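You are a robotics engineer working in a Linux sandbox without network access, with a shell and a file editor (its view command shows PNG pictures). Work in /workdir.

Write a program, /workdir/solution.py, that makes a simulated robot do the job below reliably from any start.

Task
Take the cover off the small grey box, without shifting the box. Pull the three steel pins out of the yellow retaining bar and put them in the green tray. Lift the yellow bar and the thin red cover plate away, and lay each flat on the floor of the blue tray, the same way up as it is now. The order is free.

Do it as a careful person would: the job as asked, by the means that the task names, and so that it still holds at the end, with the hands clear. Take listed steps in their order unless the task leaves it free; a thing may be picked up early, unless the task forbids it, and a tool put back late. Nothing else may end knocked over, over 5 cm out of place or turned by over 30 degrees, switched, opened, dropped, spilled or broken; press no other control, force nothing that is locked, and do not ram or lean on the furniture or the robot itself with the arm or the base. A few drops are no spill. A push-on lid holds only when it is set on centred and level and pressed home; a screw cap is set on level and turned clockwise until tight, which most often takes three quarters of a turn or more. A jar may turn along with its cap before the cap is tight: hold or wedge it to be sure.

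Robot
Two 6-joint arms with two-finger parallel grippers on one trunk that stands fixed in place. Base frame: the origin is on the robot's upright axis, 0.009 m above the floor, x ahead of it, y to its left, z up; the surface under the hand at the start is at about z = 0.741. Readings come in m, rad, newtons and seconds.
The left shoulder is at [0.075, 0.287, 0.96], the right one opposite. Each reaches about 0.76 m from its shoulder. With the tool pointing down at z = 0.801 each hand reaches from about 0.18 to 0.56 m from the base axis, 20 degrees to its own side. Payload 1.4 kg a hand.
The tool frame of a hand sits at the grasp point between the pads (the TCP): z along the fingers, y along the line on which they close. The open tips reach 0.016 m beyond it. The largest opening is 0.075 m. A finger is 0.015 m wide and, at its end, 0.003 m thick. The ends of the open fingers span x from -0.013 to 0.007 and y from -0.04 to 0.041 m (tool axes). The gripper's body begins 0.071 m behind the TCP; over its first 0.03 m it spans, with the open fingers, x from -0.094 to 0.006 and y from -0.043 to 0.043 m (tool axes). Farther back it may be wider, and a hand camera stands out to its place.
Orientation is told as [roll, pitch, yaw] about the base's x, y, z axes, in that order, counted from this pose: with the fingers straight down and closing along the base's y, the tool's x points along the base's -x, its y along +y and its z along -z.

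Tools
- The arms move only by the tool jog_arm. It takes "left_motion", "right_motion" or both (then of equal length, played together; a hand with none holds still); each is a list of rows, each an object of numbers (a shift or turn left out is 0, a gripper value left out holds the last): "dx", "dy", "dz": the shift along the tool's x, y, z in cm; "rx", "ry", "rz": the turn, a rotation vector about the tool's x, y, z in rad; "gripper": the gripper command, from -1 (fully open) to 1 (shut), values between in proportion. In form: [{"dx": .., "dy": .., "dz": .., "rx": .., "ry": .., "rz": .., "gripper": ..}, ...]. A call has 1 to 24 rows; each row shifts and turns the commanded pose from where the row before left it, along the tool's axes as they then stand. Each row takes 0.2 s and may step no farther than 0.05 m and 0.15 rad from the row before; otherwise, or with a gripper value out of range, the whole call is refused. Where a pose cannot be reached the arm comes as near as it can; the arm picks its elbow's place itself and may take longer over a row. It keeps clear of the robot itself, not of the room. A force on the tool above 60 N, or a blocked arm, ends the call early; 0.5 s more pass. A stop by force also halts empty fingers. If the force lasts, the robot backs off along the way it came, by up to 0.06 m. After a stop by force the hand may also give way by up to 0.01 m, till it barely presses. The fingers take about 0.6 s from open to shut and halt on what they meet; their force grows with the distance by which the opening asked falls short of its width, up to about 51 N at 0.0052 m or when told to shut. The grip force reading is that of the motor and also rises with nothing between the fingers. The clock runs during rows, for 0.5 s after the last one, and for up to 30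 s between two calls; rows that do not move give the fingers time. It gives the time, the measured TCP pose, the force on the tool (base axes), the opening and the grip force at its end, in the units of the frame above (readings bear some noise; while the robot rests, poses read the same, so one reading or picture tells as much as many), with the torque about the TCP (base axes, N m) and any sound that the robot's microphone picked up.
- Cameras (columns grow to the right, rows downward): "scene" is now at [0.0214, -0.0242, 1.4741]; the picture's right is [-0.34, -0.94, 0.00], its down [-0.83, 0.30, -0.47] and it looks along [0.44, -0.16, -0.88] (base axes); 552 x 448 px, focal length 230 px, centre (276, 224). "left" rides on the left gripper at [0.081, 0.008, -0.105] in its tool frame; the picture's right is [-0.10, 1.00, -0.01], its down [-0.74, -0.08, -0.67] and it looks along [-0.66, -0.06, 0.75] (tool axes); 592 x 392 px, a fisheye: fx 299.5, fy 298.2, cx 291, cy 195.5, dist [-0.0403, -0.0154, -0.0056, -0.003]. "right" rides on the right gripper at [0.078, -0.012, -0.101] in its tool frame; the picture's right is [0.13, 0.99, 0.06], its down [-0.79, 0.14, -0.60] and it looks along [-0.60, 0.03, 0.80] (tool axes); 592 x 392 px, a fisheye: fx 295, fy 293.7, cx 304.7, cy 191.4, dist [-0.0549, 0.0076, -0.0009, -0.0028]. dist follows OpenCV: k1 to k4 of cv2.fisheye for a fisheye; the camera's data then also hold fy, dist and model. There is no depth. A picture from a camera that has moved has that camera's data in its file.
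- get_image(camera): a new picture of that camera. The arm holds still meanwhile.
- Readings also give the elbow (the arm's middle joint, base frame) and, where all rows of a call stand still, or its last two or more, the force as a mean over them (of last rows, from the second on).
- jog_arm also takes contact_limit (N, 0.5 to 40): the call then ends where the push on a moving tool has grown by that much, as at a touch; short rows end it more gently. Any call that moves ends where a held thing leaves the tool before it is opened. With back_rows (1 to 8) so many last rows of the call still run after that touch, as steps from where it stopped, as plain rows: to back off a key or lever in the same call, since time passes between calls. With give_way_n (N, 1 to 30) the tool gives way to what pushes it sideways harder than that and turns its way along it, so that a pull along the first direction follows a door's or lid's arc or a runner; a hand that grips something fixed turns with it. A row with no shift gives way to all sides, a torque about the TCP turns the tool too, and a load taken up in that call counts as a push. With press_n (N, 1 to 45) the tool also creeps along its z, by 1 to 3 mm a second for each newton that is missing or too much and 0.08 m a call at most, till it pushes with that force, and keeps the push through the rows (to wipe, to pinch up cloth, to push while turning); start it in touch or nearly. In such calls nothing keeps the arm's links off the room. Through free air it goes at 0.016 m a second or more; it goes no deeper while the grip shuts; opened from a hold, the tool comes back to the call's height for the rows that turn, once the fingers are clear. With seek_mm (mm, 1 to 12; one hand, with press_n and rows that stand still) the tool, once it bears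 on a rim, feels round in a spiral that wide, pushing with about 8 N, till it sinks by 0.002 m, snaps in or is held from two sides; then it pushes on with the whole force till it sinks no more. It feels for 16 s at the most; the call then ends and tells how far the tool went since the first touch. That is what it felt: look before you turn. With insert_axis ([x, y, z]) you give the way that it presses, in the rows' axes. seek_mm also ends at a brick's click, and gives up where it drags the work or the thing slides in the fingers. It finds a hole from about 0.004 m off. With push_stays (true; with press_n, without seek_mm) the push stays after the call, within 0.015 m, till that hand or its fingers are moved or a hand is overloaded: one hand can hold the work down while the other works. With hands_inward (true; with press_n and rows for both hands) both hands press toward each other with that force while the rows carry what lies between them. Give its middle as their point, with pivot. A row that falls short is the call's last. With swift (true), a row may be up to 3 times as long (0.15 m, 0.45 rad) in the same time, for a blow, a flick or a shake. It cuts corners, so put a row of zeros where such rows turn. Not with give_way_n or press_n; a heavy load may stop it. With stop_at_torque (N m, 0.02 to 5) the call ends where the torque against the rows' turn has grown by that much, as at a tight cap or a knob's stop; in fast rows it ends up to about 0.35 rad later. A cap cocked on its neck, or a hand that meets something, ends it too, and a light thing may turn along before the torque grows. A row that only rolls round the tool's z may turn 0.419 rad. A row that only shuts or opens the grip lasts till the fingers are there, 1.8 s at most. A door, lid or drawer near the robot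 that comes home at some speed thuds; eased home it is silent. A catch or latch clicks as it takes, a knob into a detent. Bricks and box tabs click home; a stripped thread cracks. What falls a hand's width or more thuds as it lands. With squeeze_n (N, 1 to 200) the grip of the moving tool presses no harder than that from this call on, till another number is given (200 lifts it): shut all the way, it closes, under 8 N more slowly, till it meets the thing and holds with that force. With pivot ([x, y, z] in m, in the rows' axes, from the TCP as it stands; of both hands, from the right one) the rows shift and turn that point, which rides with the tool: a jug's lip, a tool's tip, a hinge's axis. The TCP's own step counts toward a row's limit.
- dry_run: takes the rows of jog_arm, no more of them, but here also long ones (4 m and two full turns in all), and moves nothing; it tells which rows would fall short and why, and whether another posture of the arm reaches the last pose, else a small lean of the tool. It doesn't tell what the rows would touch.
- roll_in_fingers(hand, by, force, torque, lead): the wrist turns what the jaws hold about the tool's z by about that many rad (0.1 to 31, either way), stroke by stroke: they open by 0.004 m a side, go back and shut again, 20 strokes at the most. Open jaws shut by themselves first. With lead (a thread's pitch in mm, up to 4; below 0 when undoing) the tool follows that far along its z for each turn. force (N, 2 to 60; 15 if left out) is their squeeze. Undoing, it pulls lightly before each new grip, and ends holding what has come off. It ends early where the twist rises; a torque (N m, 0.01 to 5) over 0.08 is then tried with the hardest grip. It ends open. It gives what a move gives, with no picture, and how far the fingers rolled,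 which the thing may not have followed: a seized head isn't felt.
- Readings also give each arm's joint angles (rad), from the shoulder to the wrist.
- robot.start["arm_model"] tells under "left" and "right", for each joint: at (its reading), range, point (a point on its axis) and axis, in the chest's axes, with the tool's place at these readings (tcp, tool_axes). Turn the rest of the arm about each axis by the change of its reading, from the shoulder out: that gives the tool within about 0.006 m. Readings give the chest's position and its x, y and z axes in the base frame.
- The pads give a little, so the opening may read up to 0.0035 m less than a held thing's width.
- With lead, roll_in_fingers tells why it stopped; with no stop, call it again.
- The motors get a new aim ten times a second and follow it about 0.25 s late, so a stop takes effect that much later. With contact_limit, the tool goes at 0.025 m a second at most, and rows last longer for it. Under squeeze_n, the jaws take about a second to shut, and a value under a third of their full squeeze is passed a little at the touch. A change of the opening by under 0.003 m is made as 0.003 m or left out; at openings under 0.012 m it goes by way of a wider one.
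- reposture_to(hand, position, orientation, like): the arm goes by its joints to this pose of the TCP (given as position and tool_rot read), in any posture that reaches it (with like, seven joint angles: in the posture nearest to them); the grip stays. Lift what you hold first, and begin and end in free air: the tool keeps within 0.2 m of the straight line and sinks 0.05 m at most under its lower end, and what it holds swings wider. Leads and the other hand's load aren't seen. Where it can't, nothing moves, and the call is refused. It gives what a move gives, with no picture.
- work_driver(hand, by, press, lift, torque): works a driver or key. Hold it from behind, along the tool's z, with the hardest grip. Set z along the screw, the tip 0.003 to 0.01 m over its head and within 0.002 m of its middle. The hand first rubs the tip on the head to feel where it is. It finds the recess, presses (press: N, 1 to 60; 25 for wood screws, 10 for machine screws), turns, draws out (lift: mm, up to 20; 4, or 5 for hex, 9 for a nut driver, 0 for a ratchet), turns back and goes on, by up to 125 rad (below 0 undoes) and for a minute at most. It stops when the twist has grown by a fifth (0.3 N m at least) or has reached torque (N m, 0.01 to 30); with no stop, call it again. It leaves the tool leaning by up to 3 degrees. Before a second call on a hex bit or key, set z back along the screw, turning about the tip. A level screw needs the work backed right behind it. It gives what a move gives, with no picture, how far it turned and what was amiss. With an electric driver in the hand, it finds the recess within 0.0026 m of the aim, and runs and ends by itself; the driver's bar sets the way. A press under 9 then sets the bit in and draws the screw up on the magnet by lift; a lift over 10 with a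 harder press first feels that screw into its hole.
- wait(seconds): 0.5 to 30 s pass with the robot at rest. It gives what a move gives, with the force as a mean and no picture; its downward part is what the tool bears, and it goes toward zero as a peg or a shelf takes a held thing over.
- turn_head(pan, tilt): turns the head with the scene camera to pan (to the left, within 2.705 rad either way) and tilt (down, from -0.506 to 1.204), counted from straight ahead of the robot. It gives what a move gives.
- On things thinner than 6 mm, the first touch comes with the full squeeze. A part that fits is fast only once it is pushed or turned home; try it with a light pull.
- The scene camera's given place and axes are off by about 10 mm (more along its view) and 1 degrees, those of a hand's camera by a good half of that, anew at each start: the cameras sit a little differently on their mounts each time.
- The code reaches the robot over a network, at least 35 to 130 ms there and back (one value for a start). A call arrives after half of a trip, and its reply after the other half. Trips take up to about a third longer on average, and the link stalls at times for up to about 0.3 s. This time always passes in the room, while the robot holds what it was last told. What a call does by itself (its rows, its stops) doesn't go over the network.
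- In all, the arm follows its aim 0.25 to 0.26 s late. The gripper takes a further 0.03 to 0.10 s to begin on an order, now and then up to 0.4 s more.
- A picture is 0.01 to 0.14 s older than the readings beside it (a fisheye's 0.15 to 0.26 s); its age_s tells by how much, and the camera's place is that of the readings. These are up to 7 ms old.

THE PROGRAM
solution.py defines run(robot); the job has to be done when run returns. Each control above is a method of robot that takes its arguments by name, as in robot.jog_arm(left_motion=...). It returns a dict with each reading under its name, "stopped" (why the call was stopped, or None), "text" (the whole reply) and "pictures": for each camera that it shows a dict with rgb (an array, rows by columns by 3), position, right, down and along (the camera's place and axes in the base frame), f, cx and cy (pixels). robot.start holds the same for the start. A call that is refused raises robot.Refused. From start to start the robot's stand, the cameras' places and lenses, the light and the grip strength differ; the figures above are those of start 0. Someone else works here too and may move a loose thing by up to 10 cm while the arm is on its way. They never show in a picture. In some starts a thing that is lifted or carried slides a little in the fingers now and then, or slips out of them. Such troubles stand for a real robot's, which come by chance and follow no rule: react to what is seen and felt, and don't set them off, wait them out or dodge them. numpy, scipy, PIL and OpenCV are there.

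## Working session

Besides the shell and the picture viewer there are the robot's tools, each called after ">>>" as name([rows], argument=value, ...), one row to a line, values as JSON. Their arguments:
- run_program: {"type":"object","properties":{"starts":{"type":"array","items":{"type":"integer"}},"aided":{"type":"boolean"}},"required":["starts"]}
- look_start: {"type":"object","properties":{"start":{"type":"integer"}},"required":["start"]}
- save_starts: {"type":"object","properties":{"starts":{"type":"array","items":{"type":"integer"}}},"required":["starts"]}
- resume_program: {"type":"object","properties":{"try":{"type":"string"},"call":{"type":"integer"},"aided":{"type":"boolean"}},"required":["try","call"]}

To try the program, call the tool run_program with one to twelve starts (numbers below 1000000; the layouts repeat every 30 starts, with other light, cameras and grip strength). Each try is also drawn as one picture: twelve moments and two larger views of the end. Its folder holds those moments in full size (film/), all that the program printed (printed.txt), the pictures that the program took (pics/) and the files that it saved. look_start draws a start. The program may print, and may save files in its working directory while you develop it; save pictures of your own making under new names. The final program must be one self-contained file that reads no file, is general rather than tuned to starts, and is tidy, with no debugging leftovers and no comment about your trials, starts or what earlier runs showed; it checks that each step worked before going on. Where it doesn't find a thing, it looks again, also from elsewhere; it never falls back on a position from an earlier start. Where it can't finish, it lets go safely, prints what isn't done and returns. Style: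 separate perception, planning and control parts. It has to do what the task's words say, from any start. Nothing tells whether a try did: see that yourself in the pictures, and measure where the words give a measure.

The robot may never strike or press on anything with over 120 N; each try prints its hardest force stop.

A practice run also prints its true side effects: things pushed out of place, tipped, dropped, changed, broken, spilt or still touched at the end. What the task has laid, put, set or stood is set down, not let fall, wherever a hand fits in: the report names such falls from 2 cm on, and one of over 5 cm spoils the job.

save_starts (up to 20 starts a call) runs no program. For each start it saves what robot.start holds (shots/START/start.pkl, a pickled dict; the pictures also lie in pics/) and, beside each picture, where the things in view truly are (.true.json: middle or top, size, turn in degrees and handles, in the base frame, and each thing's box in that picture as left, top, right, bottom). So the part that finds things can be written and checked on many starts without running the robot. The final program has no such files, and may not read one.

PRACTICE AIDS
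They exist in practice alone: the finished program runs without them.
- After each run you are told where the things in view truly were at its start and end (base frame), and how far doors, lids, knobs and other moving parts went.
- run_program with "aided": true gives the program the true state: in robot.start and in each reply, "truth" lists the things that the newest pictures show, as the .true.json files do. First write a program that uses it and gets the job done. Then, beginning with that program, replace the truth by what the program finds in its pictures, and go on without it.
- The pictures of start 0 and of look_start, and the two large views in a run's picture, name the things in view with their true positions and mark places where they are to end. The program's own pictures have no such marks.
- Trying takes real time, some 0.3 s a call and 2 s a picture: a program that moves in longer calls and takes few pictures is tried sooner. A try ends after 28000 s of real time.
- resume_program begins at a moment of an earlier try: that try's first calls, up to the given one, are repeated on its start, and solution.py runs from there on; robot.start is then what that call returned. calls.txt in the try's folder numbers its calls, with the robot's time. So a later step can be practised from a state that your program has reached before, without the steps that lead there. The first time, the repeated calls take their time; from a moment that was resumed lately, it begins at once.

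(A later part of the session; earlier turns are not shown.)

```bash
cd /workdir && ls && wc -l src/*.py && cat build.sh && cat src/0_geometry.py src/1_shapes.py
```

```text
__pycache__
build.sh
dev
list.txt
mont.py
pics
runs
shots
solution.py
src
start0
t_f.py
t_fi.py
t_fi2.py
t_fi3.py
t_k.py
t_k2.py
t_list.py
t_list2.py
t_list3.py
t_m.py
t_p1.py
t_plan.py
t_v1.py
t_v2.py
v
  194 src/0_geometry.py
  137 src/1_shapes.py
  624 src/2_perception.py
  274 src/3_planning.py
  120 src/4_control.py
  286 src/5_task.py
 1635 total
#!/bin/sh
cd /workdir; cat src/*.py > solution.py; [ "$1" = dev ] && cat dev/rec.py $2 >> solution.py; python3 -m py_compile solution.py && wc -l solution.py
"""Take the pins, the retaining bar and the cover plate off the grey box.

Perception fits the outlines of the known parts to every picture; one Kalman
filter holds the parts' poses together with the errors of the arms and cameras.
Planning picks grasps, set-down spots and paths that are within reach and clear
of everything.  Control steers the soft joints there.  The job repeats "look,
move the next part, check" until every part is seen where it belongs.

Poses are 4x4 matrices in metres, in the base frame lowered to the table top.
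"""
from collections import Counter, namedtuple
from contextlib import suppress

import cv2
import numpy as np
from scipy.spatial.transform import Rotation

# --------------------------------------------------------------------------
# Geometry
# --------------------------------------------------------------------------

MM = 0.001
DEG = np.pi / 180
X, Y, Z = np.eye(3)
TABLE_GUESS = 0.75 * Z  # the cameras find how far the robot stands off this
TOOL_DOWN = np.diag([-1.0, 1.0, -1.0])


def norm(v):
    return np.linalg.norm(v, axis=-1)


def unit(v):
    return v / (norm(v)[..., None] + 1e-12)


def dot(a, b):
    return (a * b).sum(-1)


def times(matrix, v):
    return (matrix @ np.asarray(v)[..., None])[..., 0]


def rotation(vector):
    vector = np.asarray(vector, float)
    return Rotation.from_rotvec(vector.reshape(-1, 3)).as_matrix().reshape(vector.shape + (3,))


def turn(axis, angle):
    return rotation(np.asarray(angle)[..., None] * axis)


def angle_about(axis, a, b):
    """The turn about the axis that takes direction a to direction b."""
    return np.arctan2(dot(np.cross(a, b), axis), dot(a, b) - dot(a, axis) * dot(b, axis))


def frame(position=(0, 0, 0), axes=np.eye(3)):
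    position = np.asarray(position, float)
    pose = np.zeros(np.broadcast_shapes(position.shape[:-1], axes.shape[:-2]) + (4, 4))
    pose[..., :3, :3], pose[..., :3, 3], pose[..., 3, 3] = axes, position, 1
    return pose


def origin(pose):
    return pose[..., :3, 3]


def axes_of(pose):
    return pose[..., :3, :3]


def yaw_of(pose):
    return np.arctan2(pose[..., 1, 0], pose[..., 0, 0])


def tilt_of(pose):
    return np.arccos(np.clip(pose[..., 2, 2], -1, 1))


def inverse(pose):
    back = axes_of(pose).swapaxes(-1, -2)
    return frame(-times(back, origin(pose)), back)


def apply(pose, points):
    return np.asarray(points) @ axes_of(pose).swapaxes(-1, -2) + origin(pose)[..., None, :]


def shifted(pose, shift):
    return frame(origin(pose) + shift, axes_of(pose))


def raised(pose, height):
    return shifted(pose, np.asarray(height)[..., None] * Z)


def half_turned(pose, axis):
    return pose @ frame(axes=turn(axis, np.pi))


def nudged(pose, change):
    """The pose shifted by change[:3] and turned about its own origin by change[3:]."""
    return frame(origin(pose) + change[..., :3], rotation(change[..., 3:]) @ axes_of(pose))


def difference(goal, pose):
    """The nudge that takes the pose to the goal."""
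    relative = axes_of(goal) @ axes_of(pose).swapaxes(-1, -2)
    vector = Rotation.from_matrix(relative.reshape(-1, 3, 3)).as_rotvec()
    return np.concatenate([origin(goal) - origin(pose), vector.reshape(relative.shape[:-1])], -1)


def line(start, goal, step, turn_step=0.1):
    """Evenly spaced poses after the start, up to and including the goal."""
    change = difference(goal, start)
    count = int(max(norm(change[:3]) / step, norm(change[3:]) / turn_step)) + 1
    return nudged(start, np.arange(1, count + 1)[:, None] / count * change)


def polyline(corners, step):
    return np.concatenate([line(a, b, step) for a, b in zip(corners, corners[1:])])


def grid(*values):
    """Every combination of the values, one to a row."""
    return np.stack(np.meshgrid(*values, indexing="ij"), -1).reshape(-1, len(values))


def hand_axes(heading, lean):
    """Tool axes with level jaws and the fingers leaning from straight down toward a heading."""
    return turn(Z, heading) @ turn(-Y, lean) @ TOOL_DOWN


class Kinematics:
    """One arm: a base yaw, three parallel pitch joints and two wrist axes that cross."""

    def __init__(self, start, side):
        model = start["arm_model"][side]
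        used = [i for i, axis in enumerate(model["axis"]) if any(axis)]
        chest = np.array(start["chest position"]) - TABLE_GUESS
        self.home, self.limits, points, axes = (
            np.array(model[key], float)[used] for key in ("at", "range", "point", "axis"))
        self.points, self.axes = points + chest, unit(axes)
        tool_axes = Rotation.from_matrix(np.transpose(model["tool_axes"])).as_matrix()
        self.tool = frame(model["tcp"] + chest, tool_axes)
        self.shoulder = self.points[0]

    def forward(self, q):
        """The tool's pose, a point on each joint's axis, and those axes."""
        carried, points, axes = np.broadcast_to(np.eye(4), q.shape[:-1] + (4, 4)), [], []
        for i, (point, axis) in enumerate(zip(self.points, self.axes)):
            points.append(times(axes_of(carried), point) + origin(carried))
            axes.append(times(axes_of(carried), axis))
            swing = turn(axis, q[..., i] - self.home[i])
            carried = carried @ frame(point - times(swing, point), swing)
        return carried @ self.tool, np.stack(points, -2), np.stack(axes, -2)

    def jacobian(self, q):
        pose, points, axes = self.forward(q)
        shifts = np.cross(axes, origin(pose)[..., None, :] - points)
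        return np.concatenate([shifts, axes], -1).swapaxes(-1, -2)

    def solve(self, pose):
        """Joint angles for the pose; beyond reach they are those of the stretched arm."""
        p, (yaw_axis, pitch_axis, _, _, side_axis, roll_axis) = self.points, self.axes
        crossing = p[5] + roll_axis * dot(p[4] - p[5], roll_axis)
        moved = pose @ inverse(self.tool)
        wrist = times(axes_of(moved), crossing) + origin(moved) - p[0]
        yaw = angle_about(yaw_axis, crossing - p[0], wrist)
        unturn = turn(yaw_axis, -yaw)
        rest = unturn @ axes_of(moved)
        pointing = times(rest, roll_axis)
        side = np.arccos(dot(pitch_axis, roll_axis)) - np.arccos(np.clip(dot(pitch_axis, pointing), -1, 1))
        side = side * np.sign(dot(pitch_axis, np.cross(side_axis, roll_axis)))
        pitch = angle_about(pitch_axis, times(turn(side_axis, side), roll_axis), pointing)
        roll = angle_about(roll_axis, pitch_axis @ rest, times(turn(side_axis, -side), pitch_axis))

        upper, fore = p[2] - p[1], p[3] - p[2]
        reach = times(unturn, wrist) + p[0] - p[1] - times(turn(pitch_axis, pitch), crossing - p[3])
        cosine = (dot(reach, reach) - upper @ upper - fore @ fore) / (2 * norm(upper) * norm(fore))
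        bend = angle_about(pitch_axis, upper, fore)
        elbow = np.sign(bend) * np.arccos(np.clip(cosine, -1, 1)) - bend
        lift = angle_about(pitch_axis, upper + times(turn(pitch_axis, elbow), fore), reach)
        q = self.home + np.stack([yaw, lift, elbow, pitch - lift - elbow, side, roll], -1)
        return (q + np.pi) % (2 * np.pi) - np.pi

    def slack(self, q):
        """The least angle left to a joint limit or to a nearly straight elbow."""
        to_limits = np.minimum(q - self.limits[:, 0], self.limits[:, 1] - q).min(-1)
        return np.minimum(to_limits, (q[..., 2] - 0.3) / 4)


# --------------------------------------------------------------------------
# Shapes
# --------------------------------------------------------------------------

Outline = namedtuple("Outline", "points normals tangents edges")


def joined(pieces):
    """One outline from straight or curved pieces of (points, normals, tangents)."""
    columns = zip(*((*np.broadcast_arrays(*piece), np.full(len(piece[0]), i)) for i, piece in enumerate(pieces)))
    return Outline(*map(np.concatenate, columns))


def spread(half, step):
    count = int(np.clip(2 * half / step, 1, 60))
    return ((np.arange(count) + 0.5) / count * 2 - 1)[:, None] * half


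class Block:
    """A box with rounded edges, its long side along x."""

    def __init__(self, size, bevel):
        self.half, self.bevel = np.array(size) * MM / 2, bevel * MM
        self.boxes = [(np.zeros(3), self.half)]

    def outline(self, eye, step):
        core, pieces = self.half - self.bevel, []
        for along, a, b in ((X, Y, Z), (Y, Z, X), (Z, X, Y)):
            for first, second in ((a, b), (a, -b), (-a, b), (-a, -b)):
                middle = (first + second) * core
                normal = unit(np.cross(along, eye - middle))
                normal *= np.sign(normal @ (first + second))
                if normal @ first >= 0 and normal @ second >= 0:
                    pieces.append((middle + self.bevel * normal + spread(core @ along, step) * along, normal, along))
        return joined(pieces)

    def straights(self, eyes):
        return zip((X, Y, Z), self.half)

    def farthest(self, directions):
        return np.sign(directions) * self.half

    def sketch(self, eyes):
        """A few points of the outline and their outward normals, for many eyes at once."""
        points, normals = [], []
        for along, half in self.straights(eyes):
            for normal in unit(np.cross(along, [eyes, -eyes])):
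                for shift in spread(half, self.half.max() / 3):
                    points.append(self.farthest(normal) + shift * along)
                    normals.append(normal)
        return np.stack(points, 1), np.stack(normals, 1)

    def rim(self):
        """Points along all edges."""
        points = grid(*(np.linspace(-h, h, int(h / (9 * MM)) + 2) for h in self.half))
        return points[np.isclose(np.abs(points), self.half).sum(1) > 1]


class Tray(Block):
    WALL, FLOOR, LABEL = 5 * MM, 4 * MM, 42 * MM

    def __init__(self, size):
        super().__init__(size, 1)
        self.inside = self.half[:2] - self.WALL
        self.boxes = []
        for side, thickness in ((X, self.WALL), (-X, self.WALL), (Y, self.WALL), (-Y, self.WALL), (-Z, self.FLOOR)):
            self.boxes.append((side * (self.half - thickness / 2), np.where(side, thickness / 2, self.half)))

    def outline(self, eye, step):
        """The outline without the middles of the lower edges, which a label may cover."""
        whole = super().outline(eye, step)
        low = whole.points[:, 2] < self.bevel - self.half[2]
        keep = ~low | (np.abs(dot(whole.points, whole.tangents)) > self.LABEL)
        return Outline(*(column[keep] for column in whole))


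class Rod(Block):
    """A chamfered cylinder along z."""

    def outline(self, eye, step):
        radius, length = self.half[0], self.half[2] - self.bevel
        facing, width = np.arctan2(eye[1], eye[0]), np.arccos(min(1, radius / norm(eye[:2])))
        pieces = []
        for sign in (-1, 1):
            normal = turn(Z, facing + sign * width) @ X
            pieces.append((radius * normal + spread(length, step) * Z, normal, Z))
            in_view = sign * eye[2] > length
            span = np.pi - width if in_view else width
            out = turn(Z, facing + np.pi * in_view + spread(span, step / radius)[:, 0]) @ X
            points, tangents = radius * out + sign * length * Z, np.cross(Z, out)
            normals = unit(np.cross(tangents, eye - points))
            pieces.append((points, normals * np.sign(dot(normals, out + sign * Z))[:, None], tangents))
        return joined(pieces)

    def straights(self, eyes):
        return zip((unit(np.cross(Z, eyes)), Z), self.half[1:])

    def farthest(self, directions):
        return (unit(directions * (X + Y)) + np.sign(directions) * Z) * self.half


class Jaws:
    """Both fingers at some opening, in the tool frame."""

    WIDEST = 75 * MM
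    # One finger's rim as the hand camera sees it, with y counted from the pad.
    RIM = MM * np.array([
        [-38.7, 1.76, -25.25], [-27.39, 1.01, -12.53], [-15.98, 0.25, 0.27], [-3.35, 0.35, 14.86],
        [7.11, 0.3, 14.62], [8.59, 1.73, 13.54], [8.12, 2.95, 13.32], [8.27, 7.36, -11.94],
        [8.54, 7.8, -14.35], [8.59, 15.18, -32.06], [8.64, 20.61, -45.08]])
    ROOT = MM * np.array([[9, 25, -55], [9, 26, -75], [-30, 26, -100], [-70, 3, -100], [-70, 3, -60]])
    PAD = MM * np.array([(x, 0, 16 - up) for up in range(25) for x in range(-25, 8) if x > -2.6 - 0.88 * up])

    def __init__(self, opening):
        finger = np.vstack([self.RIM, self.ROOT]) + opening / 2 * Y
        self.fingers = [finger, finger * [1, -1, 1]]

    def outline(self, eye, step):
        pieces = []
        for finger, sign in zip(self.fingers, (1, -1)):
            for a, b in zip(finger, finger[1:len(self.RIM)]):
                normal = sign * unit(np.cross(eye - a, b - a))
                points = (a + b) / 2 + spread(norm(b - a) / 2, min(step, norm(b - a) / 3.5)) * unit(b - a)
                pieces.append((points, normal, unit(b - a)))
        return joined(pieces)


BOX = Block((100, 45, 60), 3)
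PLATE = Block((60, 40, 4), 0.5)
BAR = Block((137, 25, 16), 1)
PIN = Rod((10, 10, 36), 0.5)
GREEN_TRAY = Tray((150, 100, 25))
BLUE_TRAY = Tray((160, 150, 14))
PIN_SEATS = MM * np.array([[-56, 0, 14], [56, 0, 14], [0, 0, 14]])  # in the bar's frame
BAR_SEAM = -3 * MM  # the height of a dark line round the bar
```

```bash
cd /workdir && head -c 29000 src/2_perception.py
```

```text
# --------------------------------------------------------------------------
# Perception
# --------------------------------------------------------------------------

LEAST_CONTRAST = {"blue": 0.15, "green": 0.08, "yellow": 0.15, "red": 0.25, "dark": 0.25, "grey": 0.08}


def upright(shift, yaw):
    """Spread of a pose that rests on a known level surface."""
    return np.array([shift, shift, 0.1 * MM, 0.1 * DEG, 0.1 * DEG, yaw])


def anyhow(shift, angle):
    return np.repeat([shift, angle], 3)


CREEPING = np.array([0.15 * MM, 0.15 * MM, 0, 0, 0, 0.1 * DEG])  # between two pictures, at rest
SLIDING = np.array([1.5 * MM, 0.3 * MM, 1.5 * MM, 0.7 * DEG, 2 * DEG, 0.7 * DEG])  # and in the fingers


def wrench(points, normals, pivot, axes=np.eye(3)):
    """How far each point moves along its normal for a nudge about the pivot, given in these axes."""
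    return np.hstack([normals @ axes, np.cross(points - pivot, normals) @ axes])


class Belief:
    """Mean and covariance of everything that is estimated."""

    def __init__(self):
        self.mean, self.cov = np.zeros(0), np.zeros((0, 0))

    def add(self, sigma):
        slot = slice(len(self.mean), len(self.mean) + len(sigma))
        self.mean, self.cov = np.pad(self.mean, (0, len(sigma))), np.pad(self.cov, (0, len(sigma)))
        self.loosen(slot, sigma)
        return slot

    def snapshot(self):
        return self.mean.copy(), self.cov.copy()

    def restore(self, snapshot):
        self.mean, self.cov = map(np.copy, snapshot)

    def loosen(self, slot, sigma):
        self.cov[slot, slot] += np.diag(np.square(sigma))

    def forget(self, slot, sigma, keep=0.0):
        self.mean[slot] *= keep
        self.cov[slot] *= keep
        self.cov[:, slot] *= keep
        self.loosen(slot, sigma * np.sqrt(1 - keep ** 2))

    def sharpened(self, information):
        """The covariance after measurements that carry this information."""
        cov = np.linalg.solve(np.eye(len(self.mean)) + self.cov @ information, self.cov)
        return (cov + cov.T) / 2


class Hand:
    """Where a hand and its camera truly are, given what the motors read."""

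    PLAY = anyhow(1.3 * MM, 0.25 * DEG)

    def __init__(self, belief, start, side):
        self.belief, self.side = belief, side
        self.kinematics = Kinematics(start, side)
        self.reading = self.last_seen = self.kinematics.tool
        self.opening = start[side + "_opening"]
        self.given_mount = inverse(self.reading) @ given_pose(start["pictures"][side])
        self.mount_slot = belief.add(anyhow(6 * MM, 0.35 * DEG))
        joints, tool, base = np.full(6, 2 * DEG), anyhow(2 * MM, 1 * DEG), anyhow(12 * MM, 1 * DEG)
        self.slot = belief.add(np.concatenate([joints, tool, base, self.PLAY]))
        self.play_slot = slice(self.slot.stop - 6, self.slot.stop)
        # These errors turn the tool by degrees, yet leave the fingertips near their reading.
        at_tips = self.error_model(self.reading)[:3] / (MM * np.array([[7], [7], [12]]))
        information = np.zeros_like(belief.cov)
        information[self.slot, self.slot] = at_tips.T @ at_tips
        belief.cov = belief.sharpened(information)

    def error_model(self, reading):
        """The tool's nudge for each unit of joint, tool, base and play error."""
        model = np.zeros(reading.shape[:-2] + (6, 24))
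        model[..., :6] = self.kinematics.jacobian(self.kinematics.solve(reading))
        model[..., :3, 6:9] = model[..., 3:, 9:12] = axes_of(reading)
        model[..., 12:18] = model[..., 18:] = np.eye(6)
        model[..., :3, 15:18] = np.cross((origin(reading) - self.kinematics.shoulder)[..., None, :], np.eye(3))
        return model

    def error(self, reading):
        return self.error_model(reading) @ self.belief.mean[self.slot]

    def reading_for(self, pose):
        return nudged(pose, -self.error(nudged(pose, -self.error(pose))))

    def joints_for(self, pose):
        return self.kinematics.solve(self.reading_for(pose))

    def forget_play(self):
        """The gears' play is the less known the farther the hand has moved since its last picture."""
        moved = norm(difference(self.reading, self.last_seen) * anyhow(1, 0.15))
        self.belief.forget(self.play_slot, self.PLAY, 0.9 * np.exp(-moved / 0.1))
        self.last_seen = self.reading

    @property
    def pose(self):
        return nudged(self.reading, self.error(self.reading))

    @property
    def mount(self):
        return nudged(self.given_mount, self.belief.mean[self.mount_slot])


class Thing:
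    """A rigid thing whose pose is kept relative to its holder: a hand, another thing or none."""

    def __init__(self, belief, name, shape, colour):
        self.belief, self.name, self.shape, self.colour = belief, name, shape, colour
        self.slot = belief.add(anyhow(MM, DEG))
        self.holder, self.guess, self.last_pose = None, None, np.eye(4)

    def put(self, relative, sigma, holder=None):
        self.holder, self.guess = holder, relative
        self.belief.forget(self.slot, sigma)

    def lose(self):
        if self.known:
            self.last_pose = self.pose
        self.holder, self.guess = None, None

    @property
    def known(self):
        return self.guess is not None and getattr(self.holder, "known", True)

    @property
    def relative(self):
        return nudged(self.guess, self.belief.mean[self.slot])

    @property
    def pose(self):
        return self.holder.pose @ self.relative if self.holder else self.relative


def given_pose(picture):
    axes = np.transpose([picture["right"], picture["down"], picture["along"]])
    return frame(picture["position"] - TABLE_GUESS, Rotation.from_matrix(axes).as_matrix())


def sample(image, pixels, outside=None):
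    pixels = pixels.astype(np.float32)
    border = cv2.BORDER_REPLICATE if outside is None else cv2.BORDER_CONSTANT
    return cv2.remap(image, pixels[..., 0], pixels[..., 1], cv2.INTER_LINEAR, None, border, outside or 0)


class View:
    """A picture with its lens, its colour maps and the mask of what the robot hides."""

    def __init__(self, picture, hand):
        self.hand, self.given = hand, given_pose(picture)
        self.focal = np.array([picture["f"], picture.get("fy", picture["f"])])
        self.centre = np.array([picture["cx"], picture["cy"]]) - 0.5
        self.fisheye = picture["dist"] if picture.get("model") == "fisheye" else None
        self.rgb = np.asarray(picture["rgb"], np.float32)
        self.hidden = np.zeros(self.rgb.shape[:2], np.float32)
        level = np.log(cv2.GaussianBlur(self.rgb, (0, 0), 0.7) + 15)
        r, g, b = level.transpose(2, 0, 1)
        self.maps = {
            "blue": b - r - 0.25 * g,
            "green": 0.85 * g - (r + b) / 2 - 0.5 * np.maximum(np.abs(r - b) - 0.25, 0),
            "yellow": np.minimum(r, g) - b - np.maximum(np.abs(r - g - 0.08) - 0.1, 0),
            "red": r - np.maximum(g, b),
            "dark": -level.max(2),
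            "grey": level}

    def project(self, points):
        """Pixels of points that are given in the camera's frame."""
        flat, depth = points[..., :2], points[..., 2:]
        if self.fisheye is None:
            return flat / np.maximum(depth, 0.02) * self.focal + self.centre
        angle = np.arctan2(norm(flat)[..., None], depth)
        bent = angle * np.polyval([*self.fisheye[::-1], 1], np.minimum(angle, 1.25) ** 2)
        return unit(flat) * bent * self.focal + self.centre

    @property
    def off_centre(self):
        return (np.dstack(np.indices(self.hidden.shape)[::-1]) - self.centre) / self.focal

    def rays(self):
        """The direction in which each pixel looks."""
        angles = np.linspace(0, 1.25, 100)
        radii = (self.project(turn(Y, angles) @ Z)[:, 0] - self.centre[0]) / self.focal[0]
        angle = np.interp(norm(self.off_centre), radii, angles)[..., None]
        return np.dstack([unit(self.off_centre) * np.sin(angle), np.cos(angle)])

    def hide_own_hand(self):
        def pixels(points):
            return self.project(apply(inverse(self.hand.mount), points)).round().astype(np.int32)

        body = pixels(grid([0], np.linspace(-55, 55, 9), [-56]) * MM)
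        body = np.vstack([body, body[[-1, 0]] + np.int32([0, len(self.hidden)])])
        for polygon in [body] + [pixels(finger) for finger in Jaws(self.hand.opening).fingers]:
            cv2.fillPoly(self.hidden, [polygon], 1)
        self.hidden[norm(self.off_centre) > 0.97] = 1
        self.hidden = cv2.dilate(self.hidden, np.ones((7, 7)))

    def hide_balls(self, centres, radii):
        for centre, radius, pixel in zip(centres, radii, self.project(centres)):
            if centre[2] > radius:
                distance = centre[2] if self.fisheye is None else norm(centre)
                cv2.circle(self.hidden, tuple(map(int, pixel)), int(self.focal[0] * radius / distance) + 4, 1, -1)

    def across(self, image, pixels, normals, offsets, outside=None):
        """The image along each normal, averaged a little along the edge."""
        spots = pixels[:, None] + offsets[..., None] * normals[:, None]
        sideways = (normals[:, ::-1] * [1, -1])[:, None]
        return sum(sample(image, spots + shift * sideways, outside) for shift in (-1, 0, 1)) / 3

    def find_edges(self, colour, pixels, normals, reach):
        """How far out along each normal the colour ends, and how much to trust that (0 to 1)."""
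        offsets = np.arange(-np.ceil(reach.max()) - 2, np.ceil(reach.max()) + 2.1, 0.5)
        profile = self.across(self.maps[colour], pixels, normals, offsets)
        drop, offsets = (profile[:, :-8] - profile[:, 8:]) / LEAST_CONTRAST[colour], offsets[4:-4]
        if colour == "grey":
            drop = np.abs(drop).max(2)
        drop[self.across(self.hidden, pixels, normals, offsets, 1) > 0] = 0
        nearness = np.exp(-0.5 * (offsets / reach[:, None]) ** 2) * (np.abs(offsets) <= reach[:, None])
        best = (np.minimum(drop, 4 + 0.1 * drop) * nearness).argmax(1)
        contrast, found = drop[np.arange(len(best)), best], offsets[best]
        for _ in range(3):
            colours = self.across(self.rgb, pixels, normals, found[:, None] + np.linspace(-3, 3, 13)) + 5
            inner, outer = colours[:, :3].mean(1), colours[:, -3:].mean(1)
            change = inner - outer
            if colour not in ("dark", "grey"):  # go by hue alone, which shadows leave in place
                change = change - unit(inner + outer) * dot(change, unit(inner + outer))[:, None]
            share = dot(colours[:, 3:-3].mean(1) - outer, change) / (dot(inner - outer, change) + 1e-6)
            found = found + np.clip((share - 0.5) * 3.5, -0.6, 0.6)
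        glare = np.maximum(inner, outer).max(1) > 250
        return found, (contrast > 1) * np.minimum(contrast / 2.5, 1) ** 2 * np.where(glare, 0.2, 1)


Match = namedtuple("Match", "rows offsets trust edges pixels")
Support = namedtuple("Support", "share count")
UNSEEN = Support(0, 0)


def robust_normal_equations(match, residuals, width, weight):
    """Information and pull of a match; each edge may be off as a whole, and outliers fade."""
    w = weight * match.trust / (1 + (residuals / width) ** 2) ** 2 / width ** 2
    members = (match.edges == np.unique(match.edges)[:, None]) * w
    edge_trust = (members @ match.trust + 1e-9) / (members.sum(1) + 1e-9)
    shared = members @ match.rows
    damped = shared.T / (members.sum(1) + weight * edge_trust / (0.3 * width) ** 2)
    weighted = match.rows.T * w
    return weighted @ match.rows - damped @ shared, weighted @ match.offsets - damped @ (members @ match.offsets)


def free_range(things, starts, rays):
    """How far each ray gets before it meets one of the things, up to a few metres."""
    ranges = np.full(np.broadcast_shapes(starts.shape, rays.shape)[:-1], 9.0)
    for thing in things:
        pose = thing.pose
        own_starts, own_rays = (starts - origin(pose)) @ axes_of(pose), rays @ axes_of(pose) + 1e-12
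        margin = [2 * MM, 2 * MM, 0] if thing.shape is PIN else 0.3 * MM
        for middle, half in thing.shape.boxes:
            low, high = ((middle + sign * (half + margin) - own_starts) / own_rays for sign in (-1, 1))
            enter, leave = np.minimum(low, high).max(-1), np.maximum(low, high).min(-1)
            ranges = np.where((enter < leave) & (leave > 0), np.minimum(ranges, enter), ranges)
    return ranges


class World:
    """All that is known of the parts, the hands and the cameras."""

    def __init__(self, start):
        self.belief = belief = Belief()
        self.hands = {side: Hand(belief, start, side) for side in ("left", "right")}
        self.head_slot = belief.add(anyhow(14 * MM, 1.2 * DEG))
        self.green = Thing(belief, "green tray", GREEN_TRAY, "green")
        self.blue = Thing(belief, "blue tray", BLUE_TRAY, "blue")
        self.box = Thing(belief, "grey box", BOX, "grey")
        self.plate = Thing(belief, "red plate", PLATE, "red")
        self.bar = Thing(belief, "yellow bar", BAR, "yellow")
        self.pins = [Thing(belief, f"pin {i + 1}", PIN, "grey") for i in range(len(PIN_SEATS))]
        for pin, seat in zip(self.pins, PIN_SEATS):
            pin.put(frame(seat), upright(MM, DEG), self.bar)
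        self.stack = [self.bar, self.plate, self.box]  # from the top down, as far as still untouched
        self.support = {}  # for each thing, in the latest picture

    @property
    def things(self):
        return [t for t in (self.green, self.blue, self.box, self.plate, self.bar, *self.pins) if t.known]

    @property
    def parts(self):
        return [*self.pins, self.bar, self.plate]

    @property
    def load(self):
        return next((part for part in self.parts if isinstance(part.holder, Hand)), None)

    def tray_for(self, part):
        return self.green if part.shape is PIN else self.blue

    def lying_on(self, part):
        """The other parts that rest on this one or in it."""
        points = apply(part.pose, grid(*(spread(half, 5 * MM)[:, 0] for half in part.shape.half[:2]), [0]))
        return [p for p in self.parts if p is not part and p.known and free_range([p], points, Z).min() < 1]

    def ground(self, points):
        """The height of the topmost known surface at each point."""
        return np.maximum(1 - free_range(self.things, points * (X + Y) + Z, -Z), 0)

    def is_placed(self, part):
        """Whether the part is within its tray's walls and, unless it is a pin, flat on the floor."""
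        tray = self.tray_for(part)
        if not (part.known and tray.known) or part is self.load:
            return False
        pose = inverse(tray.pose) @ part.pose
        height = origin(pose)[2] + tray.shape.half[2] - Tray.FLOOR
        if part.shape is PIN:
            return (np.abs(origin(pose)[:2]) < tray.shape.inside).all() and height < PIN.half[2] + 4 * MM
        within = (np.abs(apply(pose, part.shape.rim())[:, :2]) < tray.shape.inside + MM).all()
        return within and tilt_of(pose) < 4 * DEG and abs(height - part.shape.half[2]) < 3 * MM

    def eye(self, view):
        if view.hand:
            return view.hand.pose @ view.hand.mount
        return nudged(view.given, self.belief.mean[self.head_slot])

    def view_of(self, camera, picture):
        """Prepare a picture; wide open fingers in it also show how the camera sits on its hand."""
        hand = self.hands.get(camera)
        view = View(picture, hand)
        if hand:
            hand.reading = view.given @ inverse(hand.given_mount)
            hand.forget_play()
            if hand.opening > Jaws.WIDEST - MM:
                self.fit(view, [hand])
            view.hide_own_hand()
        for other in self.hands.values():
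            if other is not hand:
                centres, radii = arm_balls(other)
                view.hide_balls(apply(inverse(self.eye(view)), centres), radii)
        return view

    def match(self, view, target, poses, limit):
        """Compare a thing's outline, or that of the hand's own fingers, with the picture."""
        hand, eye, pose = view.hand, poses[view], poses[target]
        shape, colour = (Jaws(Jaws.WIDEST), "dark") if target is hand else (target.shape, target.colour)
        seen_from = origin(inverse(pose) @ eye)
        outline = shape.outline(seen_from, (2 if shape is PIN else 3) * norm(seen_from) / view.focal[0])
        points, outward = apply(pose, outline.points), outline.normals @ axes_of(pose).T
        pixels, ahead, beside = (view.project(apply(inverse(eye) @ pose, outline.points + 1e-5 * direction))
                                 for direction in (0, outline.tangents, outline.normals))
        normals = unit(ahead - pixels)[:, ::-1] * [1, -1]
        scale = dot(beside - pixels, normals) / 1e-5
        normals *= np.sign(scale)[:, None]

        visible = sample(view.hidden, pixels[:, None] + normals[:, None] * [[-3], [3]], 1).max(1) == 0
        others, rays = [t for t in self.things if target not in (t, hand)], points - origin(eye)
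        visible &= free_range(others, origin(eye), unit(rays)) > norm(rays) - 3 * MM
        if not visible.any():
            return None
        points, outward, pixels, normals = points[visible], outward[visible], pixels[visible], normals[visible]

        rows = np.zeros((len(points), len(self.belief.mean)))
        link = target
        while isinstance(link, Thing):
            rows[:, link.slot] = wrench(points, outward, origin(poses[link]), axes_of(poses[link.holder]))
            link = link.holder
        rows[:, hand.mount_slot if hand else self.head_slot] = -wrench(points, outward, origin(eye), axes_of(poses[hand]))
        for mover, sign in ((link, 1), (hand, -1)):
            if mover and link is not hand:
                rows[:, mover.slot] = sign * wrench(points, outward, origin(poses[mover])) @ mover.error_model(mover.reading)
        rows *= np.abs(scale[visible, None])
        reach = np.clip(3 * np.sqrt(dot(rows @ self.belief.cov, rows)), 3, limit)
        return Match(rows, *view.find_edges(colour, pixels, normals, reach), outline.edges[visible], pixels)

    def fit(self, view, targets, limits=(40, 20, 10, 5, 3, 3)):
        """Update the belief from the targets' outlines; tells how well the picture supports each."""
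        belief, prior = self.belief, self.belief.mean.copy()
        for limit in limits:
            poses = {body: body.pose for body in [*self.things, *self.hands.values()]}
            poses.update({view: self.eye(view), None: np.eye(4)})
            matches = {t: m for t in targets if (m := self.match(view, t, poses, limit))}
            step = np.zeros_like(prior)
            for width in np.geomspace(limit / 1.5, max(0.7, limit / 8), 4):
                information, pull = np.zeros_like(belief.cov), np.zeros_like(prior)
                for target, m in matches.items():
                    weight = 0.15 if getattr(target, "colour", "") == "grey" else 1
                    more, extra = robust_normal_equations(m, m.offsets - m.rows @ step, width, weight)
                    information += more
                    pull += extra
                cov = belief.sharpened(information)
                step = prior - belief.mean + cov @ (pull + information @ (belief.mean - prior))
            belief.mean += step
        belief.cov = cov
        return {t: Support(np.mean((m.trust > 0) & (np.abs(m.offsets - m.rows @ step) < 1.5)), len(m.trust))
                for t, m in matches.items()}

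    def fit_all(self, view, prior, loosened=None):
        """Fit all things from a prior, leaving out those that do not show; counts the points that agree."""
        self.support, targets = {}, self.things
        while True:
            self.belief.restore(prior)
            if loosened:
                self.belief.loosen(*loosened)
            support = self.fit(view, targets)
            self.support.update(support)
            absent = [t for t in support if self.is_missing(t)]
            if not absent:
                return sum(s.share * s.count for s in support.values())
            targets.remove(min(absent, key=support.get))

    def track(self, view):
        """Follow all things in the picture; where one fits badly, try whether it or the hand has shifted."""
        for thing in self.things:
            self.belief.loosen(thing.slot, SLIDING if thing is self.load else CREEPING)
        prior = self.belief.snapshot()
        best = self.fit_all(view, prior), self.belief.snapshot(), self.support
        misfits = [t for t in self.things if t.colour != "grey" and self.is_missing(t, 0.7) and t not in self.stack[1:]]
        suspects = [(view.hand.play_slot, 5 * Hand.PLAY)] if misfits and view.hand else []
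        suspects += [(t.slot, 3 * SLIDING if t is self.load else upright(10 * MM, 5 * DEG)) for t in misfits]
        for suspect in suspects:
            agreeing = self.fit_all(view, prior, suspect)
            if agreeing > best[0] + 25:
                best = agreeing, self.belief.snapshot(), self.support
        self.belief.restore(best[1])
        self.support = best[2]

    def is_missing(self, thing, least=0.4):
        """Whether the thing should have shown in the latest picture, and did not."""
        share, count = self.support.get(thing, UNSEEN)
        return count >= 20 and share < least

    def is_seen(self, thing):
        share, count = self.support.get(thing, UNSEEN)
        return count >= 20 and share >= (0.55 if thing.shape is PIN else 0.65)

    def patches(self, view, colour, half, height, count=3):
        """Level poses at this height where the picture shows a patch of the colour and half size."""
        cell, cells = 2.5 * MM, 480
        middle = np.array([0.5, 0, height])
        lattice = (np.dstack([*np.indices((cells, cells)), np.full((cells, cells), cells / 2)]) - cells / 2) * cell
        pixels = view.project(apply(inverse(self.eye(view)), lattice + middle))
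        seen = 1 - sample(view.hidden, pixels, 1)
        value = sample(view.maps[colour], pixels)
        layers = np.dstack([seen, seen * value, seen * value ** 2])
        long, wide = (2 * half[:2] / cell).round().astype(int)
        found = []
        for yaw in np.arange(0, 180, 5) * DEG:
            turned = sample(layers, (lattice @ turn(Z, yaw).T)[..., 1::-1] / cell + cells / 2, 0)

            def averages(rows, columns):
                sums = cv2.blur(turned, (columns | 1, rows | 1))
                return sums[..., 0], *(sums[..., k] / (sums[..., 0] + 1e-4) for k in (1, 2))

            share, inner, square = averages(long - 2, wide - 2)
            drops = []
            for axis, size, strip in ((0, long, averages(3, wide)), (1, wide, averages(long, 3))):
                for shift in (size // 2 + 5, -(size // 2 + 5)):
                    drops.append(np.where(np.roll(strip[0], shift, axis) > 0.2, inner - np.roll(strip[1], shift, axis), 0))
            score = np.mean(drops, 0) + np.min(drops, 0) - np.sqrt(np.maximum(square - inner ** 2, 0))
            score = np.where(share > 0.5, score, -1)
            peaks = np.argwhere((score == cv2.dilate(score, np.ones((15, 15)))) & (score > LEAST_CONTRAST[colour] / 2))
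            found += [(score[i, j], frame(turn(Z, yaw) @ lattice[i, j] + middle, turn(Z, yaw))) for i, j in peaks]
        best = []
        for _, pose in sorted(found, key=lambda entry: -entry[0]):
            if len(best) < count and all(norm(origin(pose) - origin(other)) > 0.03 for other in best):
                best.append(pose)
        return best

    def find_level(self, view, thing, foot):
        """Search the whole picture for a coloured thing that stands level at this height."""
        before, sigma, found = self.belief.snapshot(), upright(25 * MM, 6 * DEG), []
        for rank, pose in enumerate(self.patches(view, thing.colour, thing.shape.half, foot + thing.shape.half[2])):
            thing.put(pose if pose[:3, 0] @ thing.last_pose[:3, 0] > 0 else half_turned(pose, Z), sigma)
            share, count = self.fit(view, [thing], (12, 6, 3, 3)).get(thing, UNSEEN)
            if count >= 12 and share >= 0.55:
                found.append((share - 0.05 * rank, thing.pose))
            self.belief.restore(before)
        thing.put(max(found, key=lambda entry: entry[0])[1] if found else None, sigma)

    def find_stack(self, view):
        """Find the top of the stack, and expect the rest of it underneath."""
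        top, *rest = self.stack
        self.find_level(view, top, sum(2 * thing.shape.half[2] for thing in rest))
        for above, thing in zip(self.stack, rest if top.known else []):
            thing.put(raised(above.pose, -above.shape.half[2] - thing.shape.half[2]), upright(3 * MM, 2 * DEG))
            shared = np.eye(len(self.belief.mean))
            shared[thing.slot, top.slot] = np.eye(6)
            self.belief.cov = shared @ self.belief.cov @ shared.T


class Sight:
    """A picture, kept with where it was taken and how far it sees past the known things."""

    def __init__(self, world, view, sought):
        self.view, self.eye, self.colour = view, world.eye(view), sought.colour
        rays = view.rays() @ axes_of(self.eye).T
        depth, margin = free_range(world.things, origin(self.eye), rays) * (view.hidden == 0), 3
        if sought.shape is PIN:  # steel has no colour of its own: leave out other things and all that is black
            black = view.maps["dark"] > np.median(view.maps["dark"][depth > 0]) + 0.9
            depth, margin = depth * ~black * (origin(self.eye)[2] + depth * rays[..., 2] < 6 * MM), 7
        self.depth = cv2.erode(np.float32(depth), np.ones((margin, margin)))

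    def eye_in(self, poses):
        return origin(inverse(poses) @ self.eye)

    def read(self, colour, poses, points):
        """A colour map's values at points given in these poses, and whether the points are in sight."""
        points = apply(inverse(self.eye) @ poses, points)
        pixels = self.view.project(points)
        return sample(self.view.maps[colour], pixels), sample(self.depth, pixels, 0) > norm(points) - 4 * MM

    def score(self, shape, poses, reach):
        """How clearly the shape's outline shows at each pose; zero where it would be hidden."""
        points, normals = shape.sketch(self.eye_in(poses))
        inner, _ = self.read(self.colour, poses, points - reach * normals)
        outer, seen = self.read(self.colour, poses, points + reach * normals)
        drop = np.abs(inner - outer).max(-1) if self.colour == "grey" else inner - outer
        return np.mean(seen * (np.tanh(0.4 * drop / LEAST_CONTRAST[self.colour]) - 0.35), 1)

    def bar_marks(self, pose):
        """Positive if the bar's pockets or its seam show as this pose has them, negative if it is rolled over."""
        facing = unit(self.eye_in(pose))
        if abs(pose[2, 2]) > 0.5:
            spots = grid(PIN_SEATS[:, 0], MM * np.array([-2, 0, 2]), [np.sign(facing[2]) * BAR.half[2]])
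            beside = spots - np.where(spots * X > 0, 18 * MM, -18 * MM) * X
            (pocket, land), seen = self.read("dark", pose, np.array([spots, beside]))
            return facing[2] ** 3 * np.mean(seen.all(0) * (pocket - land - 0.2))
        heights = BAR_SEAM + MM * np.arange(-3, 4)
        spots = grid(MM * np.arange(-60, 61, 4), [np.sign(facing[1]) * BAR.half[1]], [*heights, *-heights])
        dark, seen = self.read("dark", pose, spots.reshape(-1, 2 * len(heights), 3))
        profiles = np.mean(dark * seen.all(1)[:, None], 0).reshape(2, -1)
        seam, mirrored = (profiles[:, 2:-2] - np.maximum(profiles[:, :-4], profiles[:, 4:])).max(1)
        return facing[1] ** 2 * (seam - mirrored)


class Search:
    """Finds a part in whatever pose it has fallen, by trying many poses against several sights."""

    def __init__(self, world, part, sights):
        self.world, self.part, self.shape, self.sights = world, part, part.shape, sights
        self.random = np.random.default_rng(0)

    def score(self, poses, reach):
        batches = np.array_split(poses, len(poses) // 20000 + 1)
        return np.concatenate([np.mean([s.score(self.shape, b, reach) for s in self.sights], 0) for b in batches])

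    def likely_places(self, near):
        """Points round a place; for a coloured part, those that show most of its colour."""
        places = near * (X + Y) + MM * self.random.uniform([-120, -120, 0], [120, 120, 80], (300, 400, 3))
        if self.shape is PIN:
            return places.reshape(-1, 3)
        votes = 0
        for sight in self.sights:
            value, seen = sight.read(self.part.colour, np.eye(4), places)
            votes += seen * np.tanh(0.25 * (value - np.median(value)) / LEAST_CONTRAST[self.part.colour])
        return np.repeat(places.reshape(-1, 3)[np.argsort(-votes, None)[:1500]], 10, 0)

    def refine(self, poses, level):
        """Let ever fewer of the best poses creep to better ones; gives the winner's score and pose."""
        half = self.shape.half
        scale = [1, 1, 0, 0, 0, 1 / half.max()] if level else [1, 
```

```bash
cd /workdir && tail -c +29001 src/2_perception.py
```

```text
1, 1, *(half @ half - half ** 2) ** -0.5]
        counts = (300, 200, 120, 80, 50, 30, 20, 10, 4, 1)
        for count, reach in zip(counts, np.geomspace(min(5 * MM, 0.4 * half[1]), 1.2 * MM, len(counts))):
            poses = poses[np.argsort(-self.score(poses, reach))[:count]]
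            for _ in range(2):
                size = count, max(20, 1000 // count), 6
                changes = reach * self.random.normal(size=size) * self.random.uniform(0, 1.5, size) * scale
                changes[:, 0] = 0
                tried = nudged(poses[:, None], changes) if level else poses[:, None] @ nudged(np.eye(4), changes)
                scores = self.score(tried.reshape(-1, 4, 4), reach).reshape(count, -1)
                poses = tried[np.arange(count), scores.argmax(1)]
        return scores.max(), poses[0]

    def right_way_up(self, pose):
        """The outline fits either way up: the bar has marks, and a fallen plate faces away from the box."""
        if self.shape is BAR:
            evidence = sum(sight.bar_marks(pose) for sight in self.sights)
        else:
            evidence = pose[:3, 2] @ (Z + 0.4 * unit(origin(pose) - origin(self.world.box.pose)))
        return pose if evidence > 0 else half_turned(pose, X)

    def locate(self, near):
        """The best pose near a place, its spread, and how surely it is the part (1 is enough)."""
        places = self.likely_places(near)
        roll, pitch, yaw = self.random.uniform(-1, 1, (3, len(places)))
        axes = turn(Z, np.pi * yaw) @ turn(X, np.pi / 2 * (roll > -0.5) * (self.shape is not PLATE))
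        heights = self.world.ground(places) + np.abs(axes[:, 2]) @ self.shape.half
        score, pose = self.refine(raised(frame(places * (X + Y), axes), heights), level=True)
        sigma = upright(2 * MM, 2 * DEG) + anyhow(0.5 * MM, 0.3 * DEG)
        if self.shape is PIN:
            return pose, sigma, score / 0.28
        axes = turn(Z, np.pi * yaw) @ turn(Y, 1.6 * pitch ** 3) @ turn(X, 1.6 * roll ** 3)
        leaning_score, leaning = self.refine(frame(places, axes), level=False)
        if score < 0.85 * leaning_score:
            score, pose, sigma = leaning_score, leaning, anyhow(2 * MM, 3 * DEG)
        return self.right_way_up(pose), sigma, score / 0.15


def hand_balls(hand, opening):
    """Centres (tool frame) and radii of balls that stand for the fingers, the gripper and its camera."""
    fingers = []
    for z in (14.8, 8, 0, -10, -22, -36, -52, -68):
        thickness = np.interp(z, [-55, -13, 14.8], [25, 7.5, 2.5])
        back, front = -3.4 - 0.88 * (14.8 - z), min(8.7, 7.1 + 0.3 * (14.8 - z))
        sides = opening / 2 / MM + np.array([0, thickness])
        fingers.append(grid([back, front], [*sides, *-sides], [z], [0]))
    body = grid([-75, -45, -15], [-45, -15, 15, 45], [-90], [26])
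    camera = (origin(hand.mount) - 10 * MM * axes_of(hand.mount)[:, 2]) / MM
    bracket = np.linspace([*camera, 28], [-20, 0, -140, 16], 4)
    balls = np.vstack([*fingers, body, bracket, [[-44, 0, -135, 40], [-44, 0, -175, 44]]]) * MM
    return balls[:, :3], balls[:, 3]


def arm_balls(hand):
    """Balls round the whole arm as it now stands."""
    joints = hand.kinematics.forward(hand.kinematics.solve(hand.reading))[1]
    links = np.linspace(joints[1:-1], joints[2:], 9).reshape(-1, 3)
    centres, radii = hand_balls(hand, hand.opening)
    return np.vstack([links, apply(hand.pose, centres)]), np.r_[np.full(len(links), 0.045), radii + 6 * MM]
```

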